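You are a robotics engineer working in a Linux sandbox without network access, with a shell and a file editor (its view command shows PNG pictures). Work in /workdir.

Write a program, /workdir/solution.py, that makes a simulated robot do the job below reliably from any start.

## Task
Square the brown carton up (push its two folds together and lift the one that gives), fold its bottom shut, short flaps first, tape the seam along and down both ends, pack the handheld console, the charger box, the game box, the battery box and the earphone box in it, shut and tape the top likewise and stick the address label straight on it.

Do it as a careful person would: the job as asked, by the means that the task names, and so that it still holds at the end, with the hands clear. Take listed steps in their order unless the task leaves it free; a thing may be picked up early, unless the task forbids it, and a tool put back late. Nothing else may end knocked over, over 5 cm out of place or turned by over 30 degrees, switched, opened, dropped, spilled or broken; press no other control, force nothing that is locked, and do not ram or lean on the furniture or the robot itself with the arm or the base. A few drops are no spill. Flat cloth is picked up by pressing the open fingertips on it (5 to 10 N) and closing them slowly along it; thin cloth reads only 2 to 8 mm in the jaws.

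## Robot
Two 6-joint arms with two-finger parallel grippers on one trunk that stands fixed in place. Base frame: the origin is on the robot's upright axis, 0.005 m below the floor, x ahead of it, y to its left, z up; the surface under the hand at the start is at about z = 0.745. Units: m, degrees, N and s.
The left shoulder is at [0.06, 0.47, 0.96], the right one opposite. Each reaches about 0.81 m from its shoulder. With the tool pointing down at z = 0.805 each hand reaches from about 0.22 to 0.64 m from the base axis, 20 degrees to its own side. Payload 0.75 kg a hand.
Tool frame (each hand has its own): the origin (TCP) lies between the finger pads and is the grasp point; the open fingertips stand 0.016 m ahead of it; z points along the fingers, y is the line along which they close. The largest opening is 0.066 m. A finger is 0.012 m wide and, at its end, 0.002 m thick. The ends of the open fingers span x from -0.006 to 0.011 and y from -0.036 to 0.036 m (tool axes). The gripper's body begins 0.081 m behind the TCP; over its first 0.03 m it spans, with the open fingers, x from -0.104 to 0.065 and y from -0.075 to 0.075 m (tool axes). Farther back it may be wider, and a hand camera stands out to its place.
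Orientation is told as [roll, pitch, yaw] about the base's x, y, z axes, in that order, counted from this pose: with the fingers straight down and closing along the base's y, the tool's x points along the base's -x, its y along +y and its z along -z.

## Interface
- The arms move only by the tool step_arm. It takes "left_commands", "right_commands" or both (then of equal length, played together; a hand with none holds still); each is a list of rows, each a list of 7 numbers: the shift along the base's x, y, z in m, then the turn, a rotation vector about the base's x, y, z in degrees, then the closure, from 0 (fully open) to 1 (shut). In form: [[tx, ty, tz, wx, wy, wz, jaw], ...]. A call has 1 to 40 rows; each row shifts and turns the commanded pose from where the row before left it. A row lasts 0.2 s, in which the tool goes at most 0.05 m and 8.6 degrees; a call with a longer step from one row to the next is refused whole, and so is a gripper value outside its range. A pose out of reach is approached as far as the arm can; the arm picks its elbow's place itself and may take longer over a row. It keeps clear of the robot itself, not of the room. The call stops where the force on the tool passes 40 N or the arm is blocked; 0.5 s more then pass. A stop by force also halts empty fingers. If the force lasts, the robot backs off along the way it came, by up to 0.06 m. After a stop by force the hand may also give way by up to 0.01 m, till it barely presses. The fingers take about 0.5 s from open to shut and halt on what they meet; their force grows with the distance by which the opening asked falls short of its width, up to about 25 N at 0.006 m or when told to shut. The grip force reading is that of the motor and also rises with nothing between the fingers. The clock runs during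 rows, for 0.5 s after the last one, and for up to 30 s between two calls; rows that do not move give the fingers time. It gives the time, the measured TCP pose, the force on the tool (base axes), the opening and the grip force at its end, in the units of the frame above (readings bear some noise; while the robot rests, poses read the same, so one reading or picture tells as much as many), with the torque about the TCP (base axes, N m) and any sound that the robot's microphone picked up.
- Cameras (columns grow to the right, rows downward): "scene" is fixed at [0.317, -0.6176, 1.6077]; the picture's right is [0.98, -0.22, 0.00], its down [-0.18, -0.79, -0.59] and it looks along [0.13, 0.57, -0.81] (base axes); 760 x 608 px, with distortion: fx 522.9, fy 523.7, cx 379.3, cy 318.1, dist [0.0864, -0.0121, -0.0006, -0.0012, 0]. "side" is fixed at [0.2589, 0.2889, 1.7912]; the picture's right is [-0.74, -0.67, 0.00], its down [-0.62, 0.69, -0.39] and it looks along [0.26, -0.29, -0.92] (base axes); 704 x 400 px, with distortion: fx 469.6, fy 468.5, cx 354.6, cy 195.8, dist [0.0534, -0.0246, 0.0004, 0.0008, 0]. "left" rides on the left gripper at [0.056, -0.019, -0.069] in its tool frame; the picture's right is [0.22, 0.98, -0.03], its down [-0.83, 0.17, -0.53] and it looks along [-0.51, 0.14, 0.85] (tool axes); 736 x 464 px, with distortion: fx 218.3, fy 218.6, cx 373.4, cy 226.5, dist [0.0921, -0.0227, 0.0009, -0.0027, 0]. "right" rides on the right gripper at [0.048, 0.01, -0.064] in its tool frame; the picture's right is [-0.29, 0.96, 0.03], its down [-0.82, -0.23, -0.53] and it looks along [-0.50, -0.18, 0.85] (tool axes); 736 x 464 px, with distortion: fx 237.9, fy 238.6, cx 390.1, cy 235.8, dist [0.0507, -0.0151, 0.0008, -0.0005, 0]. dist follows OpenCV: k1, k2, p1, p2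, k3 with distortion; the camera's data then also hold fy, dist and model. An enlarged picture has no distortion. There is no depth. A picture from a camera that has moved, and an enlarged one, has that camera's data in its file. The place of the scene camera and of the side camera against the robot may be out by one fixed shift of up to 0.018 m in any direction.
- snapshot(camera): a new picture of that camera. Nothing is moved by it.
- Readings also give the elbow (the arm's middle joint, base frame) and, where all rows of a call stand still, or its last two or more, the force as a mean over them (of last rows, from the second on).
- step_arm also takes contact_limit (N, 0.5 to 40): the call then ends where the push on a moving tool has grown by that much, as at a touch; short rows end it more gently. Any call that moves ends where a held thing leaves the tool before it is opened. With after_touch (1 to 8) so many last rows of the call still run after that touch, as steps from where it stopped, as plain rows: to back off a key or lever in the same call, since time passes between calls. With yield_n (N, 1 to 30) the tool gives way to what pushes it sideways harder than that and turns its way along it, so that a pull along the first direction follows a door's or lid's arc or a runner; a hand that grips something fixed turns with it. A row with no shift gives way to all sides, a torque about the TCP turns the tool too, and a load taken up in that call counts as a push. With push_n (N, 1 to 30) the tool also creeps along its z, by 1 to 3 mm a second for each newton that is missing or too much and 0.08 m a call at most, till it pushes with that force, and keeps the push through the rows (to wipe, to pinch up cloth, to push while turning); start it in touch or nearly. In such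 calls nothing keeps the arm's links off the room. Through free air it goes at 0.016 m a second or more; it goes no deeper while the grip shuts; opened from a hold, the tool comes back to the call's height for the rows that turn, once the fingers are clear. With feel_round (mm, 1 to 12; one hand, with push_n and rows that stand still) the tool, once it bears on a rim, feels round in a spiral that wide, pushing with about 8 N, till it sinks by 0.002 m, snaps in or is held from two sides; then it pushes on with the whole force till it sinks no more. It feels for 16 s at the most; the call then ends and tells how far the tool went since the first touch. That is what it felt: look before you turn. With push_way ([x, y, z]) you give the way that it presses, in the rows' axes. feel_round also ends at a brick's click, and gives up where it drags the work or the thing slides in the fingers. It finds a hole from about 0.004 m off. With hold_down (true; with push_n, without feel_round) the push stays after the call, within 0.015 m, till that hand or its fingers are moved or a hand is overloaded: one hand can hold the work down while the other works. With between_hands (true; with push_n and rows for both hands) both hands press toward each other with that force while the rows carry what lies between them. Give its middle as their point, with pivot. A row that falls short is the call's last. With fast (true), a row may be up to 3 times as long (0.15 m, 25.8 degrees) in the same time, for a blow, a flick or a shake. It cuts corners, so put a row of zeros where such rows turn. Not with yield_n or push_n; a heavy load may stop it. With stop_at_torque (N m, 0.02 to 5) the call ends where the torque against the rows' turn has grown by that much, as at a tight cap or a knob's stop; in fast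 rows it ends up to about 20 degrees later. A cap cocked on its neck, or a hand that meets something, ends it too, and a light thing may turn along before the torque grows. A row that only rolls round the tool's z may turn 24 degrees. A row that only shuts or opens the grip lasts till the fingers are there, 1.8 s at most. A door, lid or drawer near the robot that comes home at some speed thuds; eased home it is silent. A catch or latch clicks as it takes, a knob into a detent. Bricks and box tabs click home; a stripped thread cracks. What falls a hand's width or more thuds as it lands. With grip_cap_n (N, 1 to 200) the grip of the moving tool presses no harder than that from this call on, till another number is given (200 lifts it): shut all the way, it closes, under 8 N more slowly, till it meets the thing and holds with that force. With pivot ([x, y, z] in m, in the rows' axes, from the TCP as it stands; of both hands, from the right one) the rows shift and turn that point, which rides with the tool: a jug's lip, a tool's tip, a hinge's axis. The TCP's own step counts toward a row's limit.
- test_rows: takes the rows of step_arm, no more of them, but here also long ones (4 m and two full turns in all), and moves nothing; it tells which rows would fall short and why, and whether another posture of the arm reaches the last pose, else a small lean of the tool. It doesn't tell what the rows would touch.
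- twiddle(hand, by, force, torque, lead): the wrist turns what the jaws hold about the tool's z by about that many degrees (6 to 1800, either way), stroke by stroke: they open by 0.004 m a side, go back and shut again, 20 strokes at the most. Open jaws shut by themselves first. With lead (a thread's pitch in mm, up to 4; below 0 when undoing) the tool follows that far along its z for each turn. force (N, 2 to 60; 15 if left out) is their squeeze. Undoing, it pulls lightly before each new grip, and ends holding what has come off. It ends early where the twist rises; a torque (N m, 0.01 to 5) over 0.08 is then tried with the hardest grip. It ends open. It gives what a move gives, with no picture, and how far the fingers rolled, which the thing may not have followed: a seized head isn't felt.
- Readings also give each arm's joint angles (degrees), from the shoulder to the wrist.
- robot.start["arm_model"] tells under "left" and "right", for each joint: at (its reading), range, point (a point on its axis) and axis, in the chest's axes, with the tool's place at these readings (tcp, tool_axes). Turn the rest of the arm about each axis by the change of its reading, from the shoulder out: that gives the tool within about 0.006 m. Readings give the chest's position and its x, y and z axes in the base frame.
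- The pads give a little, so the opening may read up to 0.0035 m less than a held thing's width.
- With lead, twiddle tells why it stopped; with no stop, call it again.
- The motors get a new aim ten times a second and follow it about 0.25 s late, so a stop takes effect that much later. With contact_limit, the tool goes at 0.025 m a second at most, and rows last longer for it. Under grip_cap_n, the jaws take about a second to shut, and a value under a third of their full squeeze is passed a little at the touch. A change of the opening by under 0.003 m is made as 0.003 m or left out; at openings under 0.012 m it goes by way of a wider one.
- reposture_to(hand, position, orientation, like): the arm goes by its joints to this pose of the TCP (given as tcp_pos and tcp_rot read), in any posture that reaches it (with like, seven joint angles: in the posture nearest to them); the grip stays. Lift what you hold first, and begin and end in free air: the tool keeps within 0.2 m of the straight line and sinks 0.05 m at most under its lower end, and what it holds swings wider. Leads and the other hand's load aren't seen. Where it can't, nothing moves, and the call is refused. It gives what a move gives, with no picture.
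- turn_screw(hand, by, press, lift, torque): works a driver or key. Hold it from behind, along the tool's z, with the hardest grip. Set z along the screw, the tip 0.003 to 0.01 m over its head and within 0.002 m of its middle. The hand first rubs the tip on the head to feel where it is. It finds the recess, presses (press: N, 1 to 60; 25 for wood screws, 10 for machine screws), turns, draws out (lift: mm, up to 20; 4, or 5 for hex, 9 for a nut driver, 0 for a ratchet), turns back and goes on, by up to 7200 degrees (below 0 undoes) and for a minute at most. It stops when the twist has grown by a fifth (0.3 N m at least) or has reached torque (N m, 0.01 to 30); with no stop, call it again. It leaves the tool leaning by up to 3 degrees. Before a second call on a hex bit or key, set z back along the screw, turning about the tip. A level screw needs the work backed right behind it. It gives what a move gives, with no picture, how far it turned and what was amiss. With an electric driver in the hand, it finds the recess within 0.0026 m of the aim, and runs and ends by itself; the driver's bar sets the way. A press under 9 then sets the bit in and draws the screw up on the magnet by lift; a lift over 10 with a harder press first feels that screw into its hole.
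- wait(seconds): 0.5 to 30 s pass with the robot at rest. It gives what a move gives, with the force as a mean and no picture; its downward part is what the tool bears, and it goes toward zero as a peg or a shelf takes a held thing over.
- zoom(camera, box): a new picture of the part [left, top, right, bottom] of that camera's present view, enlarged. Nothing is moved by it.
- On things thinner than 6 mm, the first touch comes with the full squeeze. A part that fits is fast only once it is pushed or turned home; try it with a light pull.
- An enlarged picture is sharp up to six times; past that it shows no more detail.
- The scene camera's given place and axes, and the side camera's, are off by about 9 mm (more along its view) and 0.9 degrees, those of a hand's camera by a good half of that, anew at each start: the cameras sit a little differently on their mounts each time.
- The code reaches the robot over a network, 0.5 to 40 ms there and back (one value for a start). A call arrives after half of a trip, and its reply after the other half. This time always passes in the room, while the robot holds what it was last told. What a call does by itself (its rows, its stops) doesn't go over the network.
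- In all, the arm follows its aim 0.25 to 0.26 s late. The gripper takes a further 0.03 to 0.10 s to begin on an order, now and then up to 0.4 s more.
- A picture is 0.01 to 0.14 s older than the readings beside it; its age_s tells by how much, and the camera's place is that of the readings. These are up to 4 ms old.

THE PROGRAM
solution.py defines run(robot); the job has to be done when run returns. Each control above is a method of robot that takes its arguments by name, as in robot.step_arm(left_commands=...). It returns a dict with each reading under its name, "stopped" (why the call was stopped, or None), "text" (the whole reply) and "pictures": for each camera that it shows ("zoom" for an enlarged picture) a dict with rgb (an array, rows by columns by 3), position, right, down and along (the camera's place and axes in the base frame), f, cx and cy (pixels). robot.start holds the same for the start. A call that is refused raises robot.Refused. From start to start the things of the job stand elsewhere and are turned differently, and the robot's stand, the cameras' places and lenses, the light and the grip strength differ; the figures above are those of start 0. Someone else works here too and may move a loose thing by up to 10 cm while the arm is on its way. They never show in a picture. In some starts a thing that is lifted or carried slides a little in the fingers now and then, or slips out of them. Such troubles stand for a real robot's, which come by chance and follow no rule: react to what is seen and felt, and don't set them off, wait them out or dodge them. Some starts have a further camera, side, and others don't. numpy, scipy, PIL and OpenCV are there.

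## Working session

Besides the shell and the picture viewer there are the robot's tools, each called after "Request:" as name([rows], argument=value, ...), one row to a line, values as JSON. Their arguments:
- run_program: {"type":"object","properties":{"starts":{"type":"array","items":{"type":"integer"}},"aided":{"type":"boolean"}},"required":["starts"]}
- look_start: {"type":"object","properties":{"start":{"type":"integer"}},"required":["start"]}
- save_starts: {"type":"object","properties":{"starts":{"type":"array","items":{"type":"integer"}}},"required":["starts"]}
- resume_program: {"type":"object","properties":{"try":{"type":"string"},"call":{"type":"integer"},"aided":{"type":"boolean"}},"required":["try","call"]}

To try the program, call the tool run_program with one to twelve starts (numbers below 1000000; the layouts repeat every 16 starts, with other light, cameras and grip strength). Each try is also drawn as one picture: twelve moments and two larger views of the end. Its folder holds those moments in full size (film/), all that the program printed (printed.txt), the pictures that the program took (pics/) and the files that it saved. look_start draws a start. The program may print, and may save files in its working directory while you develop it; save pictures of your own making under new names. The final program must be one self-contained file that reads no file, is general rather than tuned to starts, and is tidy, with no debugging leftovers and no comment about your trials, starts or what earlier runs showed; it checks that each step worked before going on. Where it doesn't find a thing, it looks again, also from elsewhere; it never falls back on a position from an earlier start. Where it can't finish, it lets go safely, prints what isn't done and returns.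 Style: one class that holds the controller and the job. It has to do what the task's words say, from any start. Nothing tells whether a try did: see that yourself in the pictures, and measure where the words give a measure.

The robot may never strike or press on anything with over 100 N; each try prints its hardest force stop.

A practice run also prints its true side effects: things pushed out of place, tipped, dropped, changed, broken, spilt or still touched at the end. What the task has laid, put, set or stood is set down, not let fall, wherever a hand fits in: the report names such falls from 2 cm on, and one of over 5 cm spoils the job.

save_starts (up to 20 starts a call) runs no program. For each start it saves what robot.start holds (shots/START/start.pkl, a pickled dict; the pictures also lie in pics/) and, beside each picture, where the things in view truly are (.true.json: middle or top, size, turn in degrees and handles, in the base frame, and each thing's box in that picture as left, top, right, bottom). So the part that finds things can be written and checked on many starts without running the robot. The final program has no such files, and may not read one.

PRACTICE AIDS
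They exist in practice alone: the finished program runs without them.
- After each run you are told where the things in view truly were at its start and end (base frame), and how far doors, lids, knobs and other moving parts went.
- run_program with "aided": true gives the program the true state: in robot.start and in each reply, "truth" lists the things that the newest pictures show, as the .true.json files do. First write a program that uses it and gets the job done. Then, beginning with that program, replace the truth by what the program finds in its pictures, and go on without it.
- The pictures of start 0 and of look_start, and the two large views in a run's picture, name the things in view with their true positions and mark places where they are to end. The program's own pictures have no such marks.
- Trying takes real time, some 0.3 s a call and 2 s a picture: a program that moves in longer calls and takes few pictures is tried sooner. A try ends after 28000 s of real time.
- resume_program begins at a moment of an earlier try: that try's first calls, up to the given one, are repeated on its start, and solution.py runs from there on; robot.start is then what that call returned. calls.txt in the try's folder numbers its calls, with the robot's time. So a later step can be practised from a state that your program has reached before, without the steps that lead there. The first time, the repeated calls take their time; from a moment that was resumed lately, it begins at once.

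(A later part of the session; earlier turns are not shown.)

```bash
cd /workdir && cat src/c_see.py; sed -n 1,230p src/d_job.py
```

```text
    def vantage(self, hand, eye, at):
        """The aim at which the hand's camera looks from one place at another."""
        _, picture, (place, axes) = self.first[hand]
        way = unit(at - eye)
        turned = tool(way, np.cross(Z, way)) @ tool(picture["along"] @ axes, Y).T
        return Aim(eye - turned @ ((picture["position"] - place) @ axes), turned, 0, 0)

    def stand_back(self, at, hands=HANDS):
        """Takes the hands up and to their sides, from where they look at a place."""
        self.fly(**{hand: self.vantage(hand, np.array([0.3, 0.03 + 0.25 * SIDE[hand], 1.13]), at) for hand in hands})

    def look(self, at, half, hands=HANDS):
        """Views of a place from the hands and from the fixed cameras."""
        return [self.view(*self.shoot(hand)) for hand in hands] + [self.view(*self.shoot(camera, at, half)) for camera in self.fixed]

    def survey(self):
        """Learns where the hands and the cameras truly are."""
        self.fly(*[Aim(np.array([0.33, 0.35 * SIDE[hand], 1.05]), DOWN) for hand in HANDS])
        shots = []
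        for posture in SURVEY:
            self.fly(*[Aim(*forward(hand, MIRROR[hand] * posture)[:2]) for hand in HANDS])
            shots += [self.shoot(hand) for hand in HANDS]
        self.fly(*[Aim(np.array([0.25, 0.55 * SIDE[hand], 1.05]), DOWN) for hand in HANDS])
        for camera in self.fixed:
            shots.append(self.shoot(camera))
            shots += [self.shoot(camera, np.array(at), 0.2) for at in ((0.8, 0.04, 0.87), (0.5, 0.42, 0.75), (0.42, -0.32, 0.78), (0.45, 0.03, 0.75))]
        self.adjust(shots)
        self.overview = [self.view(*shot) for shot in shots if shot[0] in self.fixed]

    # ------------------------------------------------------------------ squaring up

    def on_table(self, spot, height=0.0):
        """The place above a spot, with the level directions along its heading and to the left of that."""
        return np.array([spot[0], spot[1], self.table + height]), *level(spot[2])

    def roomiest(self):
        """The spot for the flat carton that leaves the fingers room beside the boards and the tape roll."""
        def room(spot):
            middle, u, away = self.on_table(spot)
            fingers = np.array([middle + along * u + aside * away for along in (-0.125, 0.272) for aside in (-0.04, 0, 0.04)])
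            card = outline(np.r_[(middle + 0.075 * u)[:2], spot[2]], (0.375, 0.25), 9)
            gaps = [outside(board, BOARD, points).min() + spare for board in self.boards for points, spare in ((fingers, 0), (card, 0.015))]
            return min(0.02, np.linalg.norm(fingers - roll, axis=1).min() - 0.068, *gaps)

        middle, a, b = self.on_table(self.gun)
        roll, best = middle + ROLL @ np.array([a, b, Z]), np.array([0.46, 0.11, -90])
        spots = best + np.mgrid[-0.04:0.05:0.02, -0.05:0.05:0.005, -16:17:4].reshape(3, -1).T
        merits = [room(spot) - np.sum(((spot - best) * [1, 1, 0.003]) ** 2) for spot in (self.sleeve[:3], *spots)]
        return self.sleeve[:3] if merits[0] > max(merits) - 0.004 else spots[np.argmax(merits[1:])]

    def make_room(self):
        """Slides the flat carton to where the fingers can get down beside both folds."""
        def pressing(spot, height, force):
            middle, u, _ = self.on_table(spot, height)
            return Aim(middle - 0.05 * u, facing(u, 10), 0, -force * Z), Aim(middle + 0.19 * u, facing(-u, 10), 0, -force * Z)

        for _ in range(3):
            start, end = self.sleeve[:3], self.roomiest()
            if np.abs((end - start) * [1, 1, 0.002]).max() < 0.005:
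                return
            self.fly(*pressing(start, 0.04, 0))
            self.together([pressing(start, 0.01, 0), *[pressing(spot, 0.01, 5) for spot in np.linspace(start, end, 4)],
                           pressing(end, 0.01, 0), pressing(end, 0.05, 0)], speed=0.05, spin=15)
            self.sleeve[:3] = end
            self.see_sleeve()

    def open_sleeve(self):
        """Pushes the two folds together and lifts the right one, which gives."""
        def at_folds(apart, height, force=0, lift=0.0):
            middle, u, _ = self.on_table(start, height)
            return (Aim(middle - (0.117 + apart) * u + lift / 10 * Z, facing(u, 12), 0, force * (u - Z / 5)),
                    Aim(middle + (0.267 + apart) * u + (lift + 0.001) * Z, facing(-u, -8), 0, -force * u - min(force, 3) * Z))

        def opened(angle, force, share):
            middle, u, _ = self.on_table(start + share * (LYING - start))
            foot, top = middle - 0.117 * u + max(0.003, angle / 10000) * Z, middle + 0.117 * u + 0.15 * lean(u, Z, angle) - 0.006 * Z
            way = unit(top - foot)
            return Aim(foot, facing(u, max(12, angle - 48)), 0, force * way), Aim(top, facing(-u, np.interp(angle, (30, 80), (-8, 10))), 0, -force * way)

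        self.make_room()
        start = self.sleeve[:3].copy()
        self.fly(*at_folds(0.006, 0.09))
        self.fly(*at_folds(0.006, 0.02), speed=0.1)
        self.together([at_folds(0.006, 0.001), at_folds(0, 0.001), at_folds(0, 0.001, 22)], speed=0.03)
        self.together([at_folds(0, 0.001, force, lift) for force, lift in ((26, 0.006), (30, 0.012), (34, 0.016))], speed=0.015)
        self.together([opened(*stage) for stage in ((8, 24, 0), (12, 18, 0), (20, 14, 0), (30, 10, 0), (40, 8, 0.1), (55, 7, 0.6), (70, 6, 1), (82, 5, 1))], speed=0.04, spin=15)
        self.call("wait", seconds=3)
        self.together([opened(*stage) for stage in ((65, 2, 1), (50, 1, 1), (36, 0, 1))], speed=0.05)
        self.move(self.shifted("left", 0.1 * Z + 0.02 * Y), self.shifted("right", 0.06 * Z - 0.03 * Y))
        self.sleeve = np.array([*LYING, 32.0])
        self.see_sleeve()

    def square_sleeve(self):
        """Holds the lowest flap down and bends the walls past square, so that they spring back to square."""
        middle, u, away = self.on_table(self.sleeve)
        flap, holding = middle - 0.113 * away + 0.03 * u, facing(away, 49)

        def at_wall(angle, off=0.0):
            return Aim(middle + (0.116 + off) * u + 0.15 * lean(u, Z, angle) - np.interp(angle, (40, 90), (0.006, 0.015)) * lean(u, Z, max(angle, 90)),
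                       facing(-u, np.interp(angle, (55, 125), (8, 45))), 0)

        angle = self.sleeve[3]
        self.fly([Aim(flap - 0.05 * away + 0.14 * Z, holding), Aim(flap - 0.012 * away + 0.03 * Z)], at_wall(angle + 8, 0.035))
        self.move([Aim(flap + 0.016 * Z), Aim(flap + 0.01 * Z, push=-13 * Z)], at_wall(angle, 0.012), speed=0.05)
        self.move(right=[at_wall(a) for a in np.linspace(angle, 139, 14)], speed=0.08)
        self.call("wait", seconds=5)
        self.move(right=[at_wall(a) for a in np.linspace(130, 70, 7)])
        self.move([Aim(flap + 0.02 * Z, push=0), Aim(flap + 0.08 * Z - 0.025 * away), Aim(flap + 0.17 * Z - 0.07 * away)], self.shifted("right", 0.05 * u + 0.05 * Z))
        self.sleeve[3] = 90
        self.see_sleeve()

    def stand_up(self):
        """Takes the sleeve by its upper bottom flap and stands it bottom up."""
        middle, u, away = self.on_table(self.sleeve)
        edge = middle + 0.125 * away
        flap, axes = middle + SHORT * lean(u, Z, self.sleeve[3]) + 0.002 * Z - 0.1 * away - 0.015 * u, tool(lean(away, u, 32), Z)

        def carried(angle, lift):
            end, _, across = self.on_table(ABREAST)
            share = angle / 90
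            turned = turn(share * (ABREAST[2] - self.sleeve[2]) * Z) @ turn(-1.02 * angle * u)
            return Aim(edge + share * (end - SHORT / 2 * across - edge) + lift * Z + turned @ (flap - edge), turned @ axes)

        self.fly([Aim(flap - 0.07 * away + 0.07 * Z, axes, 0.2), Aim(flap - 0.06 * away)])
        self.move(Aim(flap), speed=0.07)
        self.grip("left", 1)
        self.move([carried(*stage) for stage in ((15, 0), (40, 0), (65, 0.01), (90, 0.03))])
        self.move(carried(90, 0.003), speed=0.05)
        self.grip("left", 0.2, 0.6)
        self.move(self.shifted("left", 0.05 * Z - 0.04 * u))
        self.carton, self.rim = np.array([*ABREAST, 0, 0, 0, 0, 0.0]), 0.175
        self.see_carton()

    # ------------------------------------------------------------------ flaps

    def fold_short_flaps(self):
        """Folds both short flaps at once, then bends them far in so that they stay down."""
        middle, e, _ = self.on_table(self.carton, self.rim - 0.002)

        def spread(angle):
            inward = level(self.carton[2] + np.interp(angle, (8, 25), (self.carton[3], 0)))[0]
            return [Aim(middle - side * LONG / 2 * e + 0.058 * lean(Z, side * inward, angle) - 0.005 * lean(side * inward, -Z, angle),
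                        facing(side * inward, np.interp(angle, (15, 50), (86, 60))), 0) for side in (1, -1)]

        def pointed(angle, radius=0.055):
            tilt = np.interp(angle, (90, 150), (25, 12))
            return [Aim(middle - LONG / 2 * way + radius * lean(Z, way, angle) - 0.002 * lean(way, -Z, angle) + 0.02 * np.cross(Z, e),
                        turn(15 * e) @ tool(lean(-Z, way, tilt), -e), 1) for way in (e, -e)]

        self.fly(*[[aim._replace(place=aim.place + 0.05 * Z), aim] for aim in spread(-30)])
        self.together([spread(angle) for angle in range(-15, 40, 10)], speed=0.025)
        self.together([spread(angle) for angle in (*range(45, 100, 10), 95, 95, 70, 45, 20)], speed=0.06)
        self.fly(*pointed(0, 0.085))
        self.together([pointed(angle) for angle in range(20, 151, 10)], speed=0.06)
        self.call("wait", seconds=8)
        self.together([pointed(angle) for angle in range(135, 0, -20)])
        self.carton[3:6] = 0, 84, 84
        self.see_carton()

    def clamp(self, spot, height, apart=0.0, force=0):
        """The aims of the shut hands against the carton's end walls."""
        middle, e, _ = self.on_table(spot, height)
        return [Aim(middle - (LONG / 2 + 0.004 + apart) * way, turn(roll * e) @ tool(lean(-Z, way, 27), -e), 1, force * way)
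                for way, roll in ((e, -10), (-e, np.interp(spot[2], (-90, -35), (15, 38))))]

    def slide_to(self, spot):
        """Slides and turns the carton between both hands."""
        start, height = self.carton[:3], self.rim - 0.04
        self.fly(*map(list, zip(self.clamp(start, height + 0.06, 0.025), self.clamp(start, height, 0.018))))
        self.together([self.clamp(start, height), *[self.clamp(at, height, 0, 10) for at in np.linspace(start, spot, 8)],
                       self.clamp(spot, height), self.clamp(spot, height, 0.02)], speed=0.06, spin=25)
        self.together([self.clamp(spot, height + 0.06, 0.025)])
        self.carton[:3] = spot
        self.see_carton()

    def fold_long_flaps(self):
        """Folds both long flaps at once and holds them down till their creases have set."""
        middle, e, across = self.on_table(self.carton, self.rim + 0.002)

        def spread(angle, off=0.0):
            return [Aim(middle + along * e - (SHORT / 2 + off) * way + FLAP * lean(Z, way, angle) - 0.022 * lean(Z, way, max(angle, 17 - tilt) + 13),
                        facing(way, tilt), 0) for way, along, tilt in ((-across, -0.062, 58), (across, -0.015, 27))]

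        first = min(self.carton[6:]) - 5
        self.fly(*[[aim._replace(place=aim.place + 0.035 * Z), aim] for aim in spread(first, 0.02)])
        self.together([spread(angle) for angle in np.linspace(first, 90, 16)] + [[Aim(push=-10 * Z)] * 2], speed=0.06)
        self.call("wait", seconds=8)
        self.together([[Aim(push=0)] * 2] + [spread(angle) for angle in (70, 45, 20)])
        self.carton[6:] = 50
        self.see_carton()

    # ------------------------------------------------------------------ tape

    def at_gun(self, height=0.0, back=0.0, jaw=None, leaning=0):
        """The aim at which the right hand has the handle of the gun as it lies; it may lean away from the label feeder."""
        middle, a, b = self.on_table(self.gun, 0.037 + height)
        axes = turn(-leaning * a) @ tool(lean(-Z, a, np.interp(self.rim, (0.1, 0.18), (34, 28))), -b)
        return Aim(middle + GRIP @ np.array([a, b, Z]) - leaning / 4000 * b - back * lean(-Z, a, 30), axes, jaw)

    def take_gun(self):
        self.see_gun()
        self.fly(right=[self.at_gun(0.1, 0.07, 0.45, 9), self.at_gun(0, 0.07, 0.45, 9)])
        self.move(right=[self.at_gun(0, 0, 0.45, 9), self.at_gun(0, 0, 0.58, 8), self.at_gun()], speed=0.06, spin=12)
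        self.grip("right", 1)
        hand, (middle, a, b) = self.pose("right"), self.on_table(self.gun, 0.037)
        self.held = (middle - hand.place) @ hand.axes, hand.axes.T @ np.column_stack([a, b, Z])
        self.load["right"] = GUN_WEIGHT
        self.move(right=[self.at_gun(0.02), self.at_gun(0.2)])

    def rolling(self, along, height, tilt, push=0 * Z):
        """The aim that sets the gun's roller so far along the seam and above the rim, with its handle tilted toward the near end."""
        middle, e, across = self.on_table(self.carton, self.rim + height)
        gun = np.column_stack([lean(-Z, e, tilt), lean(e, Z, tilt), -across])
        axes = gun @ self.held[1].T
        roller = middle + along * e
        place = roller - gun @ ROLLER - axes @ self.held[0]
        torque = (np.cross(roller - place, push) + np.cross(roller + gun @ (0.7 * ROLL - ROLLER) - place, GUN_WEIGHT * Z)) @ across
        return Aim(place, turn(GUN_GIVE * (torque - np.clip(torque, -GUN_HOLD, GUN_HOLD)) * across) @ axes, 1, push)

    def tape(self):
        """Rolls tape up the far end, along the seam and down the near end, while the left hand holds the flaps shut."""
        self.take_gun()
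        middle, e, across = self.on_table(self.carton, self.rim + 0.006)
        self.fly(right=self.rolling(0.16, 0.02, -15))
        self.see_gun_in_hand()
        astride, aside = middle - 0.05 * e, middle - 0.045 * e + 0.055 * across
        self.fly(Aim(astride + 0.08 * Z, facing(e, 35), 0), self.rolling(0.14, -0.05, -45))
        self.move([Aim(astride + 0.02 * Z), Aim(astride, push=-14 * Z)], speed=0.06)
        pace = dict(speed=0.04, spin=20)
        self.move([Aim(), Aim(push=6 * e - 14 * Z)], [self.rolling(0.125, -0.052, -45), self.rolling(0.125, -0.052, -45, -7 * e)], **pace)
        self.move(right=self.rolling(0.125, 0.004, -45, -7 * e), **pace)
        self.move(Aim(push=-14 * Z), [self.rolling(0.128, 0.006, -40), self.rolling(0.125, 0.028, -20), self.rolling(0.092, 0.026, 8)], **pace)
        self.move(right=[self.rolling(0.092, 0.016, 10), self.rolling(0.092, 0.016, 10, -8 * Z)], **pace)
        self.move(right=self.rolling(0.112, 0.016, 10, -7 * Z), **pace)
        self.move(right=[self.rolling(0.114, 0.026, 10), self.rolling(0.092, 0.026, 10), self.rolling(0.092, 0.016, 10, -8 * Z)], **pace)
        self.move(right=self.rolling(0.05, 0.016, 10, -8 * Z), **pace)
        self.move(Aim(astride + 0.03 * Z, push=0), speed=0.05)
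        self.fly(Aim(aside + 0.03 * Z, facing(across, -35)))
        self.move([Aim(aside + 0.003 * Z), Aim(aside, push=-15 * Z)], speed=0.05)
        self.move(right=[self.rolling(-0.06, 0.016, 15, -8 * Z), self.rolling(-0.095, 0.016, 22, -8 * Z)], **pace)
        self.move(right=[self.rolling(-0.12, 0.016, 28, -7 * Z), self.rolling(-0.132, 0.004, 42), self.rolling(-0.13, -0.002, 54)], **pace)
        self.move(Aim(push=-7 * e - 16 * Z), self.rolling(-0.125, -0.006, 56, 7 * e), **pace)
        self.move(right=self.rolling(-0.125, -0.052, 56, 7 * e), **pace)
        self.move(right=[self.rolling(-0.125, -0.052, 45, 6 * e), self.rolling(-0.127, -0.052, 33, 4 * e)], **pace)
        self.move(Aim(push=-14 * Z), self.rolling(-0.15, -0.05, 33), **pace)
        self.move(right=self.rolling(-0.16, 0.05, 20))
        self.move(self.shifted("left", 0.06 * Z))
        self.put_gun_back()
        self.carton[4:] = 90
        self.see_carton()

    def put_gun_back(self):
        self.fly(right=[self.rolling(0.15, 0.06, -10), self.at_gun(0.22), self.at_gun(0.03)])
        self.move(right=self.at_gun(0.002), speed=0.03)
        self.load["right"] = 0
        self.move(right=self.at_gun())
        self.grip("right", 0.58)
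        self.move(right=[self.at_gun(0, 0, 0.5, 9), self.at_gun(0, 0.07, 0.5, 9), self.at_gun(0.1, 0.07, 0.5, 9)], spin=15)
```

```bash
cd /workdir && sed -n 230,390p src/d_job.py; cat dev/harness.py
```

```text
        self.move(right=[self.at_gun(0, 0, 0.5, 9), self.at_gun(0, 0.07, 0.5, 9), self.at_gun(0.1, 0.07, 0.5, 9)], spin=15)

    # ------------------------------------------------------------------ packing

    def turn_over(self):
        """Lifts the carton between both hands and rolls it onto its side, and from there onto its bottom."""
        def rolled(roll, height, apart=0.0, force=0):
            middle, e, _ = self.on_table(self.carton, height)
            return [Aim(middle - (LONG / 2 + 0.003 + apart) * way, turn(roll * e) @ tool(lean(-Z, way, 56), -e), 1, force * way) for way in (e, -e)]

        self.fly(*rolled(48, 0.2, 0.04))
        for before, after in ((0.105, 0.078), (0.078, 0.074)):
            self.fly(*rolled(48, before, 0.02))
            self.together([rolled(48, before), rolled(48, before, 0, 12), rolled(48, before + 0.02, 0, 12)], speed=0.05)
            self.together([rolled(roll, 0.15, 0, 12) for roll in range(33, -43, -15)], spin=25)
            self.together([rolled(-42, after, 0, 12), rolled(-42, after), rolled(-42, after, 0.02)], speed=0.05)
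        self.together([rolled(-42, 0.2, 0.04)])
        self.carton[3:], self.rim = 0, 0.104
        self.see_carton()

    def splay_long_flaps(self):
        """Bends the long flaps far out, to make room for the hand."""
        middle, e, across = self.on_table(self.carton, self.rim + 0.002)

        def pulling(angle, radius=0.058):
            return [Aim(middle + SHORT / 2 * way + radius * lean(Z, way, angle), tool(lean(-Z, side * e, 40) + out * way, across), 1)
                    for way, side, out in ((across, 1, 0.15), (-across, -1, 0))]

        self.fly(*pulling(-15, 0.11))
        self.together([pulling(angle) for angle in range(-25, 116, 14)], speed=0.08)
        self.call("wait", seconds=8)
        self.together([pulling(angle) for angle in (100, 70, 40)] + [pulling(20, 0.12)])
        self.carton[6:] = -70
        self.see_carton()

    def grasp_of(self, name, spot):
        """The roomiest upright grasp of an item at a spot: how much room it leaves, and the tool's axes."""
        middle, size = self.on_table(spot, 0.012)[0], self.items[name][3:6]
        grasps = []
        for quarter in range(0, 4, 1 if size[0] < min(size[1] + 0.004, 0.058) else 2):
            a, b = level(spot[2] + 90 * quarter)
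            fingers = [middle + i * 0.012 * a + j * 0.045 * b for i in (-1, 1) for j in (-1, 1)]
            body = [middle + 0.115 * a, middle - 0.065 * a, middle + 0.08 * b, middle - 0.08 * b]
            room = [(leeway(inverse("left", middle + lift * Z, tool(-Z, b))) - 4) / 500 for lift in (0, 0.07)]
            room += [middle[0] - 0.06 * abs(b[0]) - 0.215, outside(self.carton, (0.25, 0.32), body).min()]
            room += [outside(other, other[3:], fingers).min() + 0.01 for other in self.items.values() if other is not self.items[name]]
            grasps.append((min(room) + a[0] / 1000, tool(-Z, b)))
        return max(grasps, key=lambda grasp: grasp[0])

    def handy_spot(self, name):
        """The nearest spot at which an item can be grasped, and whether other items are in its way there."""
        item = self.items[name]
        if self.grasp_of(name, item)[0] > 0:
            return item[:3], False
        spots = [item[:3] + far * level(way)[0] for far in np.arange(0.02, 0.25, 0.02) for way in range(0, 360, 20)]
        spots = [spot for spot in spots if self.grasp_of(name, spot)[0] > 0.012]
        for spot in spots:
            swept = np.vstack([outline(at, item[3:]) for at in np.linspace(spot, item[:3], 8, endpoint=False)])
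            if np.linalg.norm(spot - item[:3]) < np.linalg.norm(spots[0] - item[:3]) + 0.03 and all(
                    outside(other, other[3:], swept).min() > 0 for other in self.items.values() if other is not item):
                return spot, False
        return (spots[0] if spots else None), True

    def drag(self, name, spot):
        """Slides an item to a spot under the left fingertips."""
        item = self.items[name]

        def pressing(at, height, force=0):
            top = self.on_table(at, item[5] + item[6] + height)[0]
            reach = (top - SHOULDER["left"]) * [1, 1, 0]
            return Aim(top, facing(unit(reach), np.interp(np.linalg.norm(reach), (0.45, 0.67), (0, 38))), 0.75, -force * Z)

        self.fly(pressing(item, 0.06))
        self.move([pressing(item, 0.003), pressing(item, 0.003, 5), pressing(spot, 0.003, 5), pressing(spot, 0.003), pressing(spot, 0.05)], speed=0.05)
        item[:3] = spot

    def pick(self, name):
        """Takes an item up in the left hand."""
        def over(height, jaw=0.0):
            item = self.items[name]
            return Aim(self.on_table(item, item[6] + max(0.005, item[5] - 0.016) + height)[0], self.grasp_of(name, item)[1], jaw)

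        self.fly(over(0.065))
        self.see_item(name)
        self.fly(over(0.035), speed=0.08)
        self.move(over(0), speed=0.04)
        self.squeeze = 14
        self.grip("left", 1, 1.2)
        self.squeeze = 14
        self.load["left"] = 1
        self.move(over(0.065, 1), speed=0.08)

    def stow(self, name, floor):
        """Sets the held item down in its berth, so far above the table. In an end berth the hand leans, to clear the short flap."""
        along, aside = ITEMS[name][2]
        middle, e, across = self.on_table(self.carton, max(0.005, self.items[name][5] - 0.016))

        def over(along, height, tilt, share=1.0):
            return Aim(middle + along * e + share * aside * across + height * Z, tool(lean(-Z, e, tilt), -e))

        tilt = 24 * np.sign(along)
        way_in = [over(-0.03, 0.21, 15, 0), over(-0.01, 0.15, 0, 0.3), over(0.95 * along, 0.105, tilt, 0.6), over(along, floor + 0.04, tilt)]
        self.fly([Aim(middle - 0.25 * e + 0.21 * Z), way_in[0]])
        self.move(way_in[1:], speed=0.08)
        self.move(over(along, floor + abs(tilt) / 1600, tilt), speed=0.04)
        self.load["left"] = 0
        self.grip("left", max(0.0, 1 - (self.width("left") + 0.011) / 0.066))
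        self.move(way_in[::-1])

    def pack(self):
        floors = {berth: 0.005 for _, _, berth in ITEMS.values()}
        self.packed = []
        while len(self.packed) < len(ITEMS):
            self.see_items()
            spots = {name: self.handy_spot(name) for name in self.items}
            name = min(spots, key=lambda name: spots[name][1])
            if np.any(spots[name][0] != self.items[name][:3]):
                self.drag(name, spots[name][0])
                continue
            self.pick(name)
            self.stow(name, floors[ITEMS[name][2]])
            floors[ITEMS[name][2]] += self.items[name][5]
            self.packed.append(name)
        self.squeeze = 200
        self.see_carton()

    # ------------------------------------------------------------------ label

    def at_label(self, spot, height, pitch, back=0.0, jaw=None):
        """The aim at which the right hand, from the right, pinches the near corner of a label that lies level at a spot."""
        middle, a, b = self.on_table(spot, height)
        way = lean(b, a, np.interp(self.label[0], (0.29, 0.37), (2, 12)))
        return Aim(middle - 0.049 * a - 0.023 * b - back * lean(way, -Z, 10), tool(lean(way, -Z, pitch), Z), jaw)

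    def take_label(self):
        self.see_label()
        pitch = np.interp(self.label[0], (0.29, 0.37), (42, 30))
        self.fly(right=[self.at_label(self.label, height, pitch, 0.04, 0.65) for height in (0.16, 0.083)])
        self.move(right=self.at_label(self.label, 0.083, pitch), speed=0.04)
        self.grip("right", 1)
        self.move(right=self.at_label(self.label, 0.14, pitch), speed=0.025)
        self.move(right=self.at_label(self.label, 0.26, 30))

    def stick_label(self):
        """Lays the label along the seam, holds it with the left hand while the right lets go, and presses it down all over."""
        self.take_label()
        middle, e, across = self.on_table(self.carton, self.rim + 0.005)
        spot, middle = self.carton[:3] - 0.029 * across, middle - 0.027 * across
        self.fly(right=[self.at_label((0.5, -0.28, -10), 0.26, 25), self.at_label(spot, 0.24, 6), self.at_label(spot, 0.18, 6)], speed=0.12)
        self.see_label_in_hand(spot)
        self.fly(Aim(middle + 0.04 * e + 0.06 * Z, facing(e, 30), 0.3))
        self.move(right=self.at_label(spot, 0.12, 3), speed=0.03)
        self.move([Aim(middle + 0.04 * e), Aim(push=-6 * Z)], speed=0.04)
        self.grip("right", 0.85)
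        self.move(right=self.at_label(spot, 0.122, 6, 0.04), speed=0.02)
        self.fly(right=[self.at_label(spot, 0.14, 20, 0.06), self.at_label(spot + [0, -0.15, 0], 0.22, 45, 0.06)])
        for jaw, first in ((0.2, 0.048), (0.7, -0.048)):
            for along in np.linspace(first, -first, 7):
                self.move([self.shifted("left", 0.012 * Z), Aim(middle + along * e + 0.012 * Z, jaw=jaw), Aim(middle + along * e), Aim(push=-8 * Z)], speed=0.06)
        self.move(self.shifted("left", 0.06 * Z))
        self.see_carton()


# ======================= development harness (not part of the final program)
import pickle, time, builtins, traceback, os
np.set_printoptions(precision=3, suppress=True, linewidth=220)
_LOG = open('log.txt', 'w')
def print(*a, **k): builtins.print(*a, **k, file=_LOG, flush=True)
def r(v, k=1, n=0): return np.round(np.asarray(v, float) * k, n).astype(int if n == 0 else float).tolist()
SHORTN = lambda n: n[13:].replace(' bottom flap', 'B').replace(' top flap', 'T').replace(' wall', 'W')

class Dev(Job):
    verbose = False
    def __init__(s, robot, resume=None):
        if resume:
            s.__dict__.update(pickle.load(open('/workdir/runs/%s.pkl' % resume, 'rb'))); s.robot = robot; s.now = robot.start; s.T = {}; s.__dict__.setdefault('squeeze', 200)
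        else:
            s.n = 0; s.T = {}; s.ever = {}; s.stage = 'start'; s.looks = 0; s.note(robot.start); Job.__init__(s, robot)
    def save(s, tag):
        pickle.dump({k: v for k, v in s.__dict__.items() if k not in ('robot', 'now', 'verbose', 'chunk')}, open(tag + '.pkl', 'wb'))
        print('== %s call %d t %.0f cpu %.0f' % (tag, s.n, s.now['time'], time.process_time()))
    def note(s, reply):
        for t in reply.get('truth') or []: s.T[t['name']] = s.ever[t['name']] = t
    def call(s, control, **kw):
        if control in ('step_arm',): s.T = {}
        k = len(s.sounds); reply = Job.call(s, control, **kw); s.n += 1; s.note(reply)
        extra = [l for l in reply['text'].split('\n') if not l.startswith(('time', 'left_', 'right_', 'chest', 'left joints', 'right joints', 'stops so', 'heard'))]
        if extra and control in ('step_arm', 'wait') and not DRY: print('  !!', s.n, reply.get('stopped'), extra)
        if set(s.sounds[k:]) - {'rip'}: print('  heard', s.n, s.sounds[k:])
        if s.verbose and control == 'step_arm': s.show([h for h in HANDS if h + '_commands' in kw])
        return reply
    chunk = 0
    def play(s, paths, *a, **k):
        if not s.chunk or DRY: return Job.play(s, paths, *a, **k)
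        for i in range(0, max(map(len, paths.values())), s.chunk):
            Job.play(s, {h: p[i:i + s.chunk] or p[-1:] for h, p in paths.items()}, *a, **k)
    def show(s, hands=HANDS):
        o = []
        for h in hands:
            a, g = s.pose(h), forward(h, s.goal[h])
            o += [h[0], r(a.place, 1e3), 'err', r(a.place - g.place, 1e3), 'F', r(s.force(h)), 'w', r(s.width(h), 1e3), 'q3', r(s.goal[h][2])]
        print('  ', s.n, *o, s.state())
    def state(s):
        o = ' '.join(sorted('%s=%d' % (SHORTN(n), t['now']) for n, t in s.T.items() if 'now' in t and abs(t['now']) > .9))
        c = s.T.get('brown carton')
        return o + (' C%s %d/%d' % (r(c['centre'], 1e3), c['yaw'], c['tilt']) if c else '')
    def adjust(s, shots):
        c = Job.adjust(s, shots); print('adjust', c, s.offset)
        pickle.dump([(c, dict(p, rgb=cv2.imencode('.png', p['rgb'])[1]), g) for c, p, g in shots], open('shots.pkl', 'wb')); return c
    def look(s, at, half, *a, **k):
        views = Job.look(s, at, half, *a, **k); s.keep(views, at=at, half=half); return views
    def keep(s, views, **k):
        s.looks += 1
        if DRY: return
        state = {n: getattr(s, n) for n in ('table', 'sleeve', 'carton', 'rim', 'gun', 'held', 'label', 'subject') if hasattr(s, n)}
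        pickle.dump(dict(k, views=[tuple(v._replace(rgb=cv2.imencode('.png', v.rgb)[1])) for v in views], truth=dict(s.T), ever=dict(s.ever), q={h: s.joints(h) for h in HANDS},
                         width={h: s.width(h) for h in HANDS}, stage=s.stage, state=state), open('look_%03d_%s.pkl' % (s.looks, s.stage), 'wb'))
    def peek(s, at=None, half=.2, cameras=('scene',)):
        for c in cameras: s.shoot(c, *(() if c in HANDS else (s.on_table(s.carton, s.rim)[0] if at is None else at, half)))
    # ---- truth
    def true_sleeve(s):
        c = s.T.get('brown carton'); w = [180 - t['now'] if 'back' in n else t['now'] for n, t in s.T.items() if n.endswith(' wall')]
        if not w: return None
        if c: return np.array([*c['centre'][:2], c['yaw'], w[0]])
        for n, k in (('left', -.11), ('right', .11), ('back', 0)):
            t = s.T.get('brown carton %s wall' % n)
            if t:
                yaw = wrap(heading(t['axis']), 180) - 90; u = level(yaw)[0]
                return np.array([*(t['centre'] - u * (k + (.15 if n == 'back' else .075) * np.cos(np.radians(w[0]))))[:2], yaw, w[0]])
    def true_carton(s):
        part = 'bottom' if s.rim > .14 else 'top'; F = {n: s.T.get('brown carton %s %s flap' % (n, part)) for n in ('left', 'right', 'back', 'front')}
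        out = s.carton.copy(); g = s.on_table(out)[0]; ys = {0: [], 90: []}; cs = []
        for n, t in F.items():
            if t: k = 90 * (n in ('left', 'right')); ys[k].append(out[2] + wrap(heading(t['axis']) - k - out[2], 180))
        if not (ys[0] or ys[90]): return None
        out[2] = np.mean(ys[0] or ys[90]); out[3] = np.mean(ys[90] or ys[0]) - out[2]; e, l = level(out[2])[0], level(out[2] + out[3])[1]
        for n, t in F.items():
            if t:
                short = n in ('left', 'right'); w = e if short else l; sg = np.sign((t['pivot'] - g) @ w)
                cs.append(t['pivot'] - sg * w * (LONG if short else SHORT) / 2); out[(4 + (sg > 0)) if short else (6 + (sg < 0))] = t['now']
        out[:2] = np.mean(cs, 0)[:2]; return out

class Aided(Dev):
    def survey(s):
        if QUICK or DRY: s.offset = dict(left=np.array([.34, -.02, -.23, -.5, 1.92, 1.9]), right=np.array([1.22, .03, .09, -3.47, .5, -1.14])); [s.take_over(h) for h in HANDS]
        else: Job.survey(s); s.keep(s.overview); del s.overview
    def see_table(s):
        s.table = s.ever['address label']['centre'][2] - .083
        s.fly(s.vantage('left', np.array([.3, .35, 1.13]), np.array([.5, .4, .75])), s.vantage('right', np.array([.27, -.25, 1.13]), np.array([.43, -.3, .75])))
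        s.subject = 'sides'; s.keep([s.view(*s.shoot(h)) for h in HANDS])
        s.sleeve = np.array([.45, .1, -90, 2]); s.see_sleeve()
        S = lambda n: np.array([*s.ever[n]['centre'][:2], s.ever[n]['yaw']]); L = S('address label'); a, b = level(L[2] + 90)
        s.boards = [L + .065 * a + .058 * b] + [S(n) for n in s.ever if n == 'black job board']; s.gun = S('red tape gun') if 'red tape gun' in s.ever else L + .059 * a + .118 * b + [0, 0, 90]
        print('  boards', s.boards, s.gun, s.ever.get('cream job board', {}).get('size'), s.ever.get('brown carton', {}).get('size'))
    def roomiest(s):
        o = Job.roomiest(s); print('  room', s.sleeve[:3], o); return o
    def see_label_in_hand(s, spot):
        s.subject = 'hanging'; s.look(s.on_table(spot, .16)[0], .12)
    def see_sleeve(s):
        m, u, _ = s.on_table(s.sleeve); at = m + .075 * lean(u, Z, s.sleeve[3]); s.stand_back(at); s.subject = 'sleeve'; s.look(at, .22)
        t = None if DRY else s.true_sleeve(); print('  sleeve', s.sleeve, '->', t)
        if t is not None: s.sleeve = t
    def see_carton(s):
        at = s.on_table(s.carton, s.rim)[0]; s.stand_back(at); s.subject = 'carton'; s.look(at, .2)
        t = None if DRY else s.true_carton(); print('  carton', r(s.carton * K8), '->', t is not None and r(t * K8))
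        if t is not None: s.carton = t
    def see_gun(s):
        at = np.array([.43, -.26, s.table + .04]); s.fly(right=s.vantage('right', np.array([.28, -.25, 1.1]), at)); s.subject = 'gun'; s.look(at, .18, ['right'])
        t = s.ever.get('red tape gun') or dict(centre=[.45, -.258], yaw=-1); s.gun = np.array([*t['centre'][:2], t['yaw']]); print('  gun', s.gun, 'red tape gun' in s.T)
    def see_label(s):
        at = np.array([.38, -.38, s.table + .08]); s.fly(right=s.vantage('right', np.array([.3, -.36, 1.1]), at + .05 * X)); s.subject = 'label'; s.look(at, .14, ['right'])
        t = s.ever['address label']; s.label = np.array([*t['centre'][:2], t['yaw'] + 90]); print('  label', s.label)
    def true_item(s, n):
        t = s.ever[n]; return np.array([*t['centre'][:2], t['yaw'], *t['size'], t['foot_top_z'][0] - s.table])
    def see_items(s):
        at = np.array([.52, .42, s.table]); s.fly(s.vantage('left', np.array([.36, .42, 1.13]), at)); s.subject = 'items'; s.look(at, .22, ['left'])
        s.items = {n: s.items[n] if DRY and s.packed + s.__dict__.get('dragged', []) else s.true_item(n) for n in ITEMS if n not in s.packed}
    def drag(s, name, spot):
        print('  drag', name, s.items[name], spot); s.dragged = [name]; Job.drag(s, name, spot)
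    def see_item(s, name):
        s.subject = name; s.keep([s.view(*s.shoot('left'))]); print('  item', name, s.items[name])
        if not DRY: s.items[name] = s.true_item(name)
    def true_held(s):
        g = s.T.get('red tape gun')
        if not g or DRY: return None
        p, R = s.pose('right')[:2]; G = (g['centre'] - p) @ R; H = (g['handles'][0] - p) @ R; A = s.held[1]
        return G, Rotation.align_vectors([H - G], [A @ [-.094, -.0172, 0]])[0].as_matrix() @ A
    def see_gun_in_hand(s):
        at = s.pose('right').place - .1 * Z; s.fly(s.vantage('left', np.array([.4, .1, 1.08]), at)); s.subject = 'held'; s.look(at, .18); t = s.true_held()
        print('  held', t and (r((t[0] - s.held[0]) @ s.held[1], 1e3), r(turn_of(t[1] @ s.held[1].T) @ s.held[1], 1, 1)))
        if t: s.held = t
    def state(s):
        o = Dev.state(s)
        if 'label' in s.stage: t = s.T.get('address label'); return t and '%s %s %s %s' % (t['centre'], t['yaw'], t['tilt'], t['foot_top_z'])
        if s.load['right'] > 3 and s.true_held():
            G, A = s.true_held(); p, R = s.pose('right')[:2]; c = s.true_carton(); m, e, l = s.on_table(s.carton if c is None else c, s.rim)
            o = 'roller %s slip %s box %s' % (r(np.array([e, l, Z]) @ (p + R @ (G + A @ ROLLER) - m), 1e3), r(turn_of(A @ s.held[1].T) @ s.held[1]), None if c is None else r(c * [1e3, 1e3, 1, 1, 1, 1, 1, 1]))
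        return o

def drive(s, stages, first=None, last=None, verbose=()):
    names = [n for n, _ in stages]
    try:
        for n, f in stages[names.index(first) if first else 0: names.index(last) + 1 if last else None]:
            s.stage = n; s.verbose = n in verbose and not DRY; s.save(n); f()
        s.save('end')
    except Exception: print('\n'.join(l[:200] for l in traceback.format_exc().split('\n')[3:] if l[:3] != '   ')); s.show()

def chain(s):
    return [('survey', s.survey), ('table', s.see_table), ('open', s.open_sleeve), ('square', s.square_sleeve), ('stand', s.stand_up), ('short1', s.fold_short_flaps),
            ('slide1', lambda: s.slide_to(ASLANT)), ('long1', s.fold_long_flaps), ('tape1', s.tape), ('slide2', lambda: s.slide_to(ABREAST)), ('flip', s.turn_over),
            ('splay', s.splay_long_flaps), ('pack', s.pack), ('short2', s.fold_short_flaps), ('slide3', lambda: s.slide_to(ASLANT)), ('long2', s.fold_long_flaps), ('tape2', s.tape), ('label', s.stick_label)]
K8 = np.array([1e3, 1e3, 1, 1, 1, 1, 1, 1])
DRY = bool(os.environ.get('DRY')); QUICK = False
```

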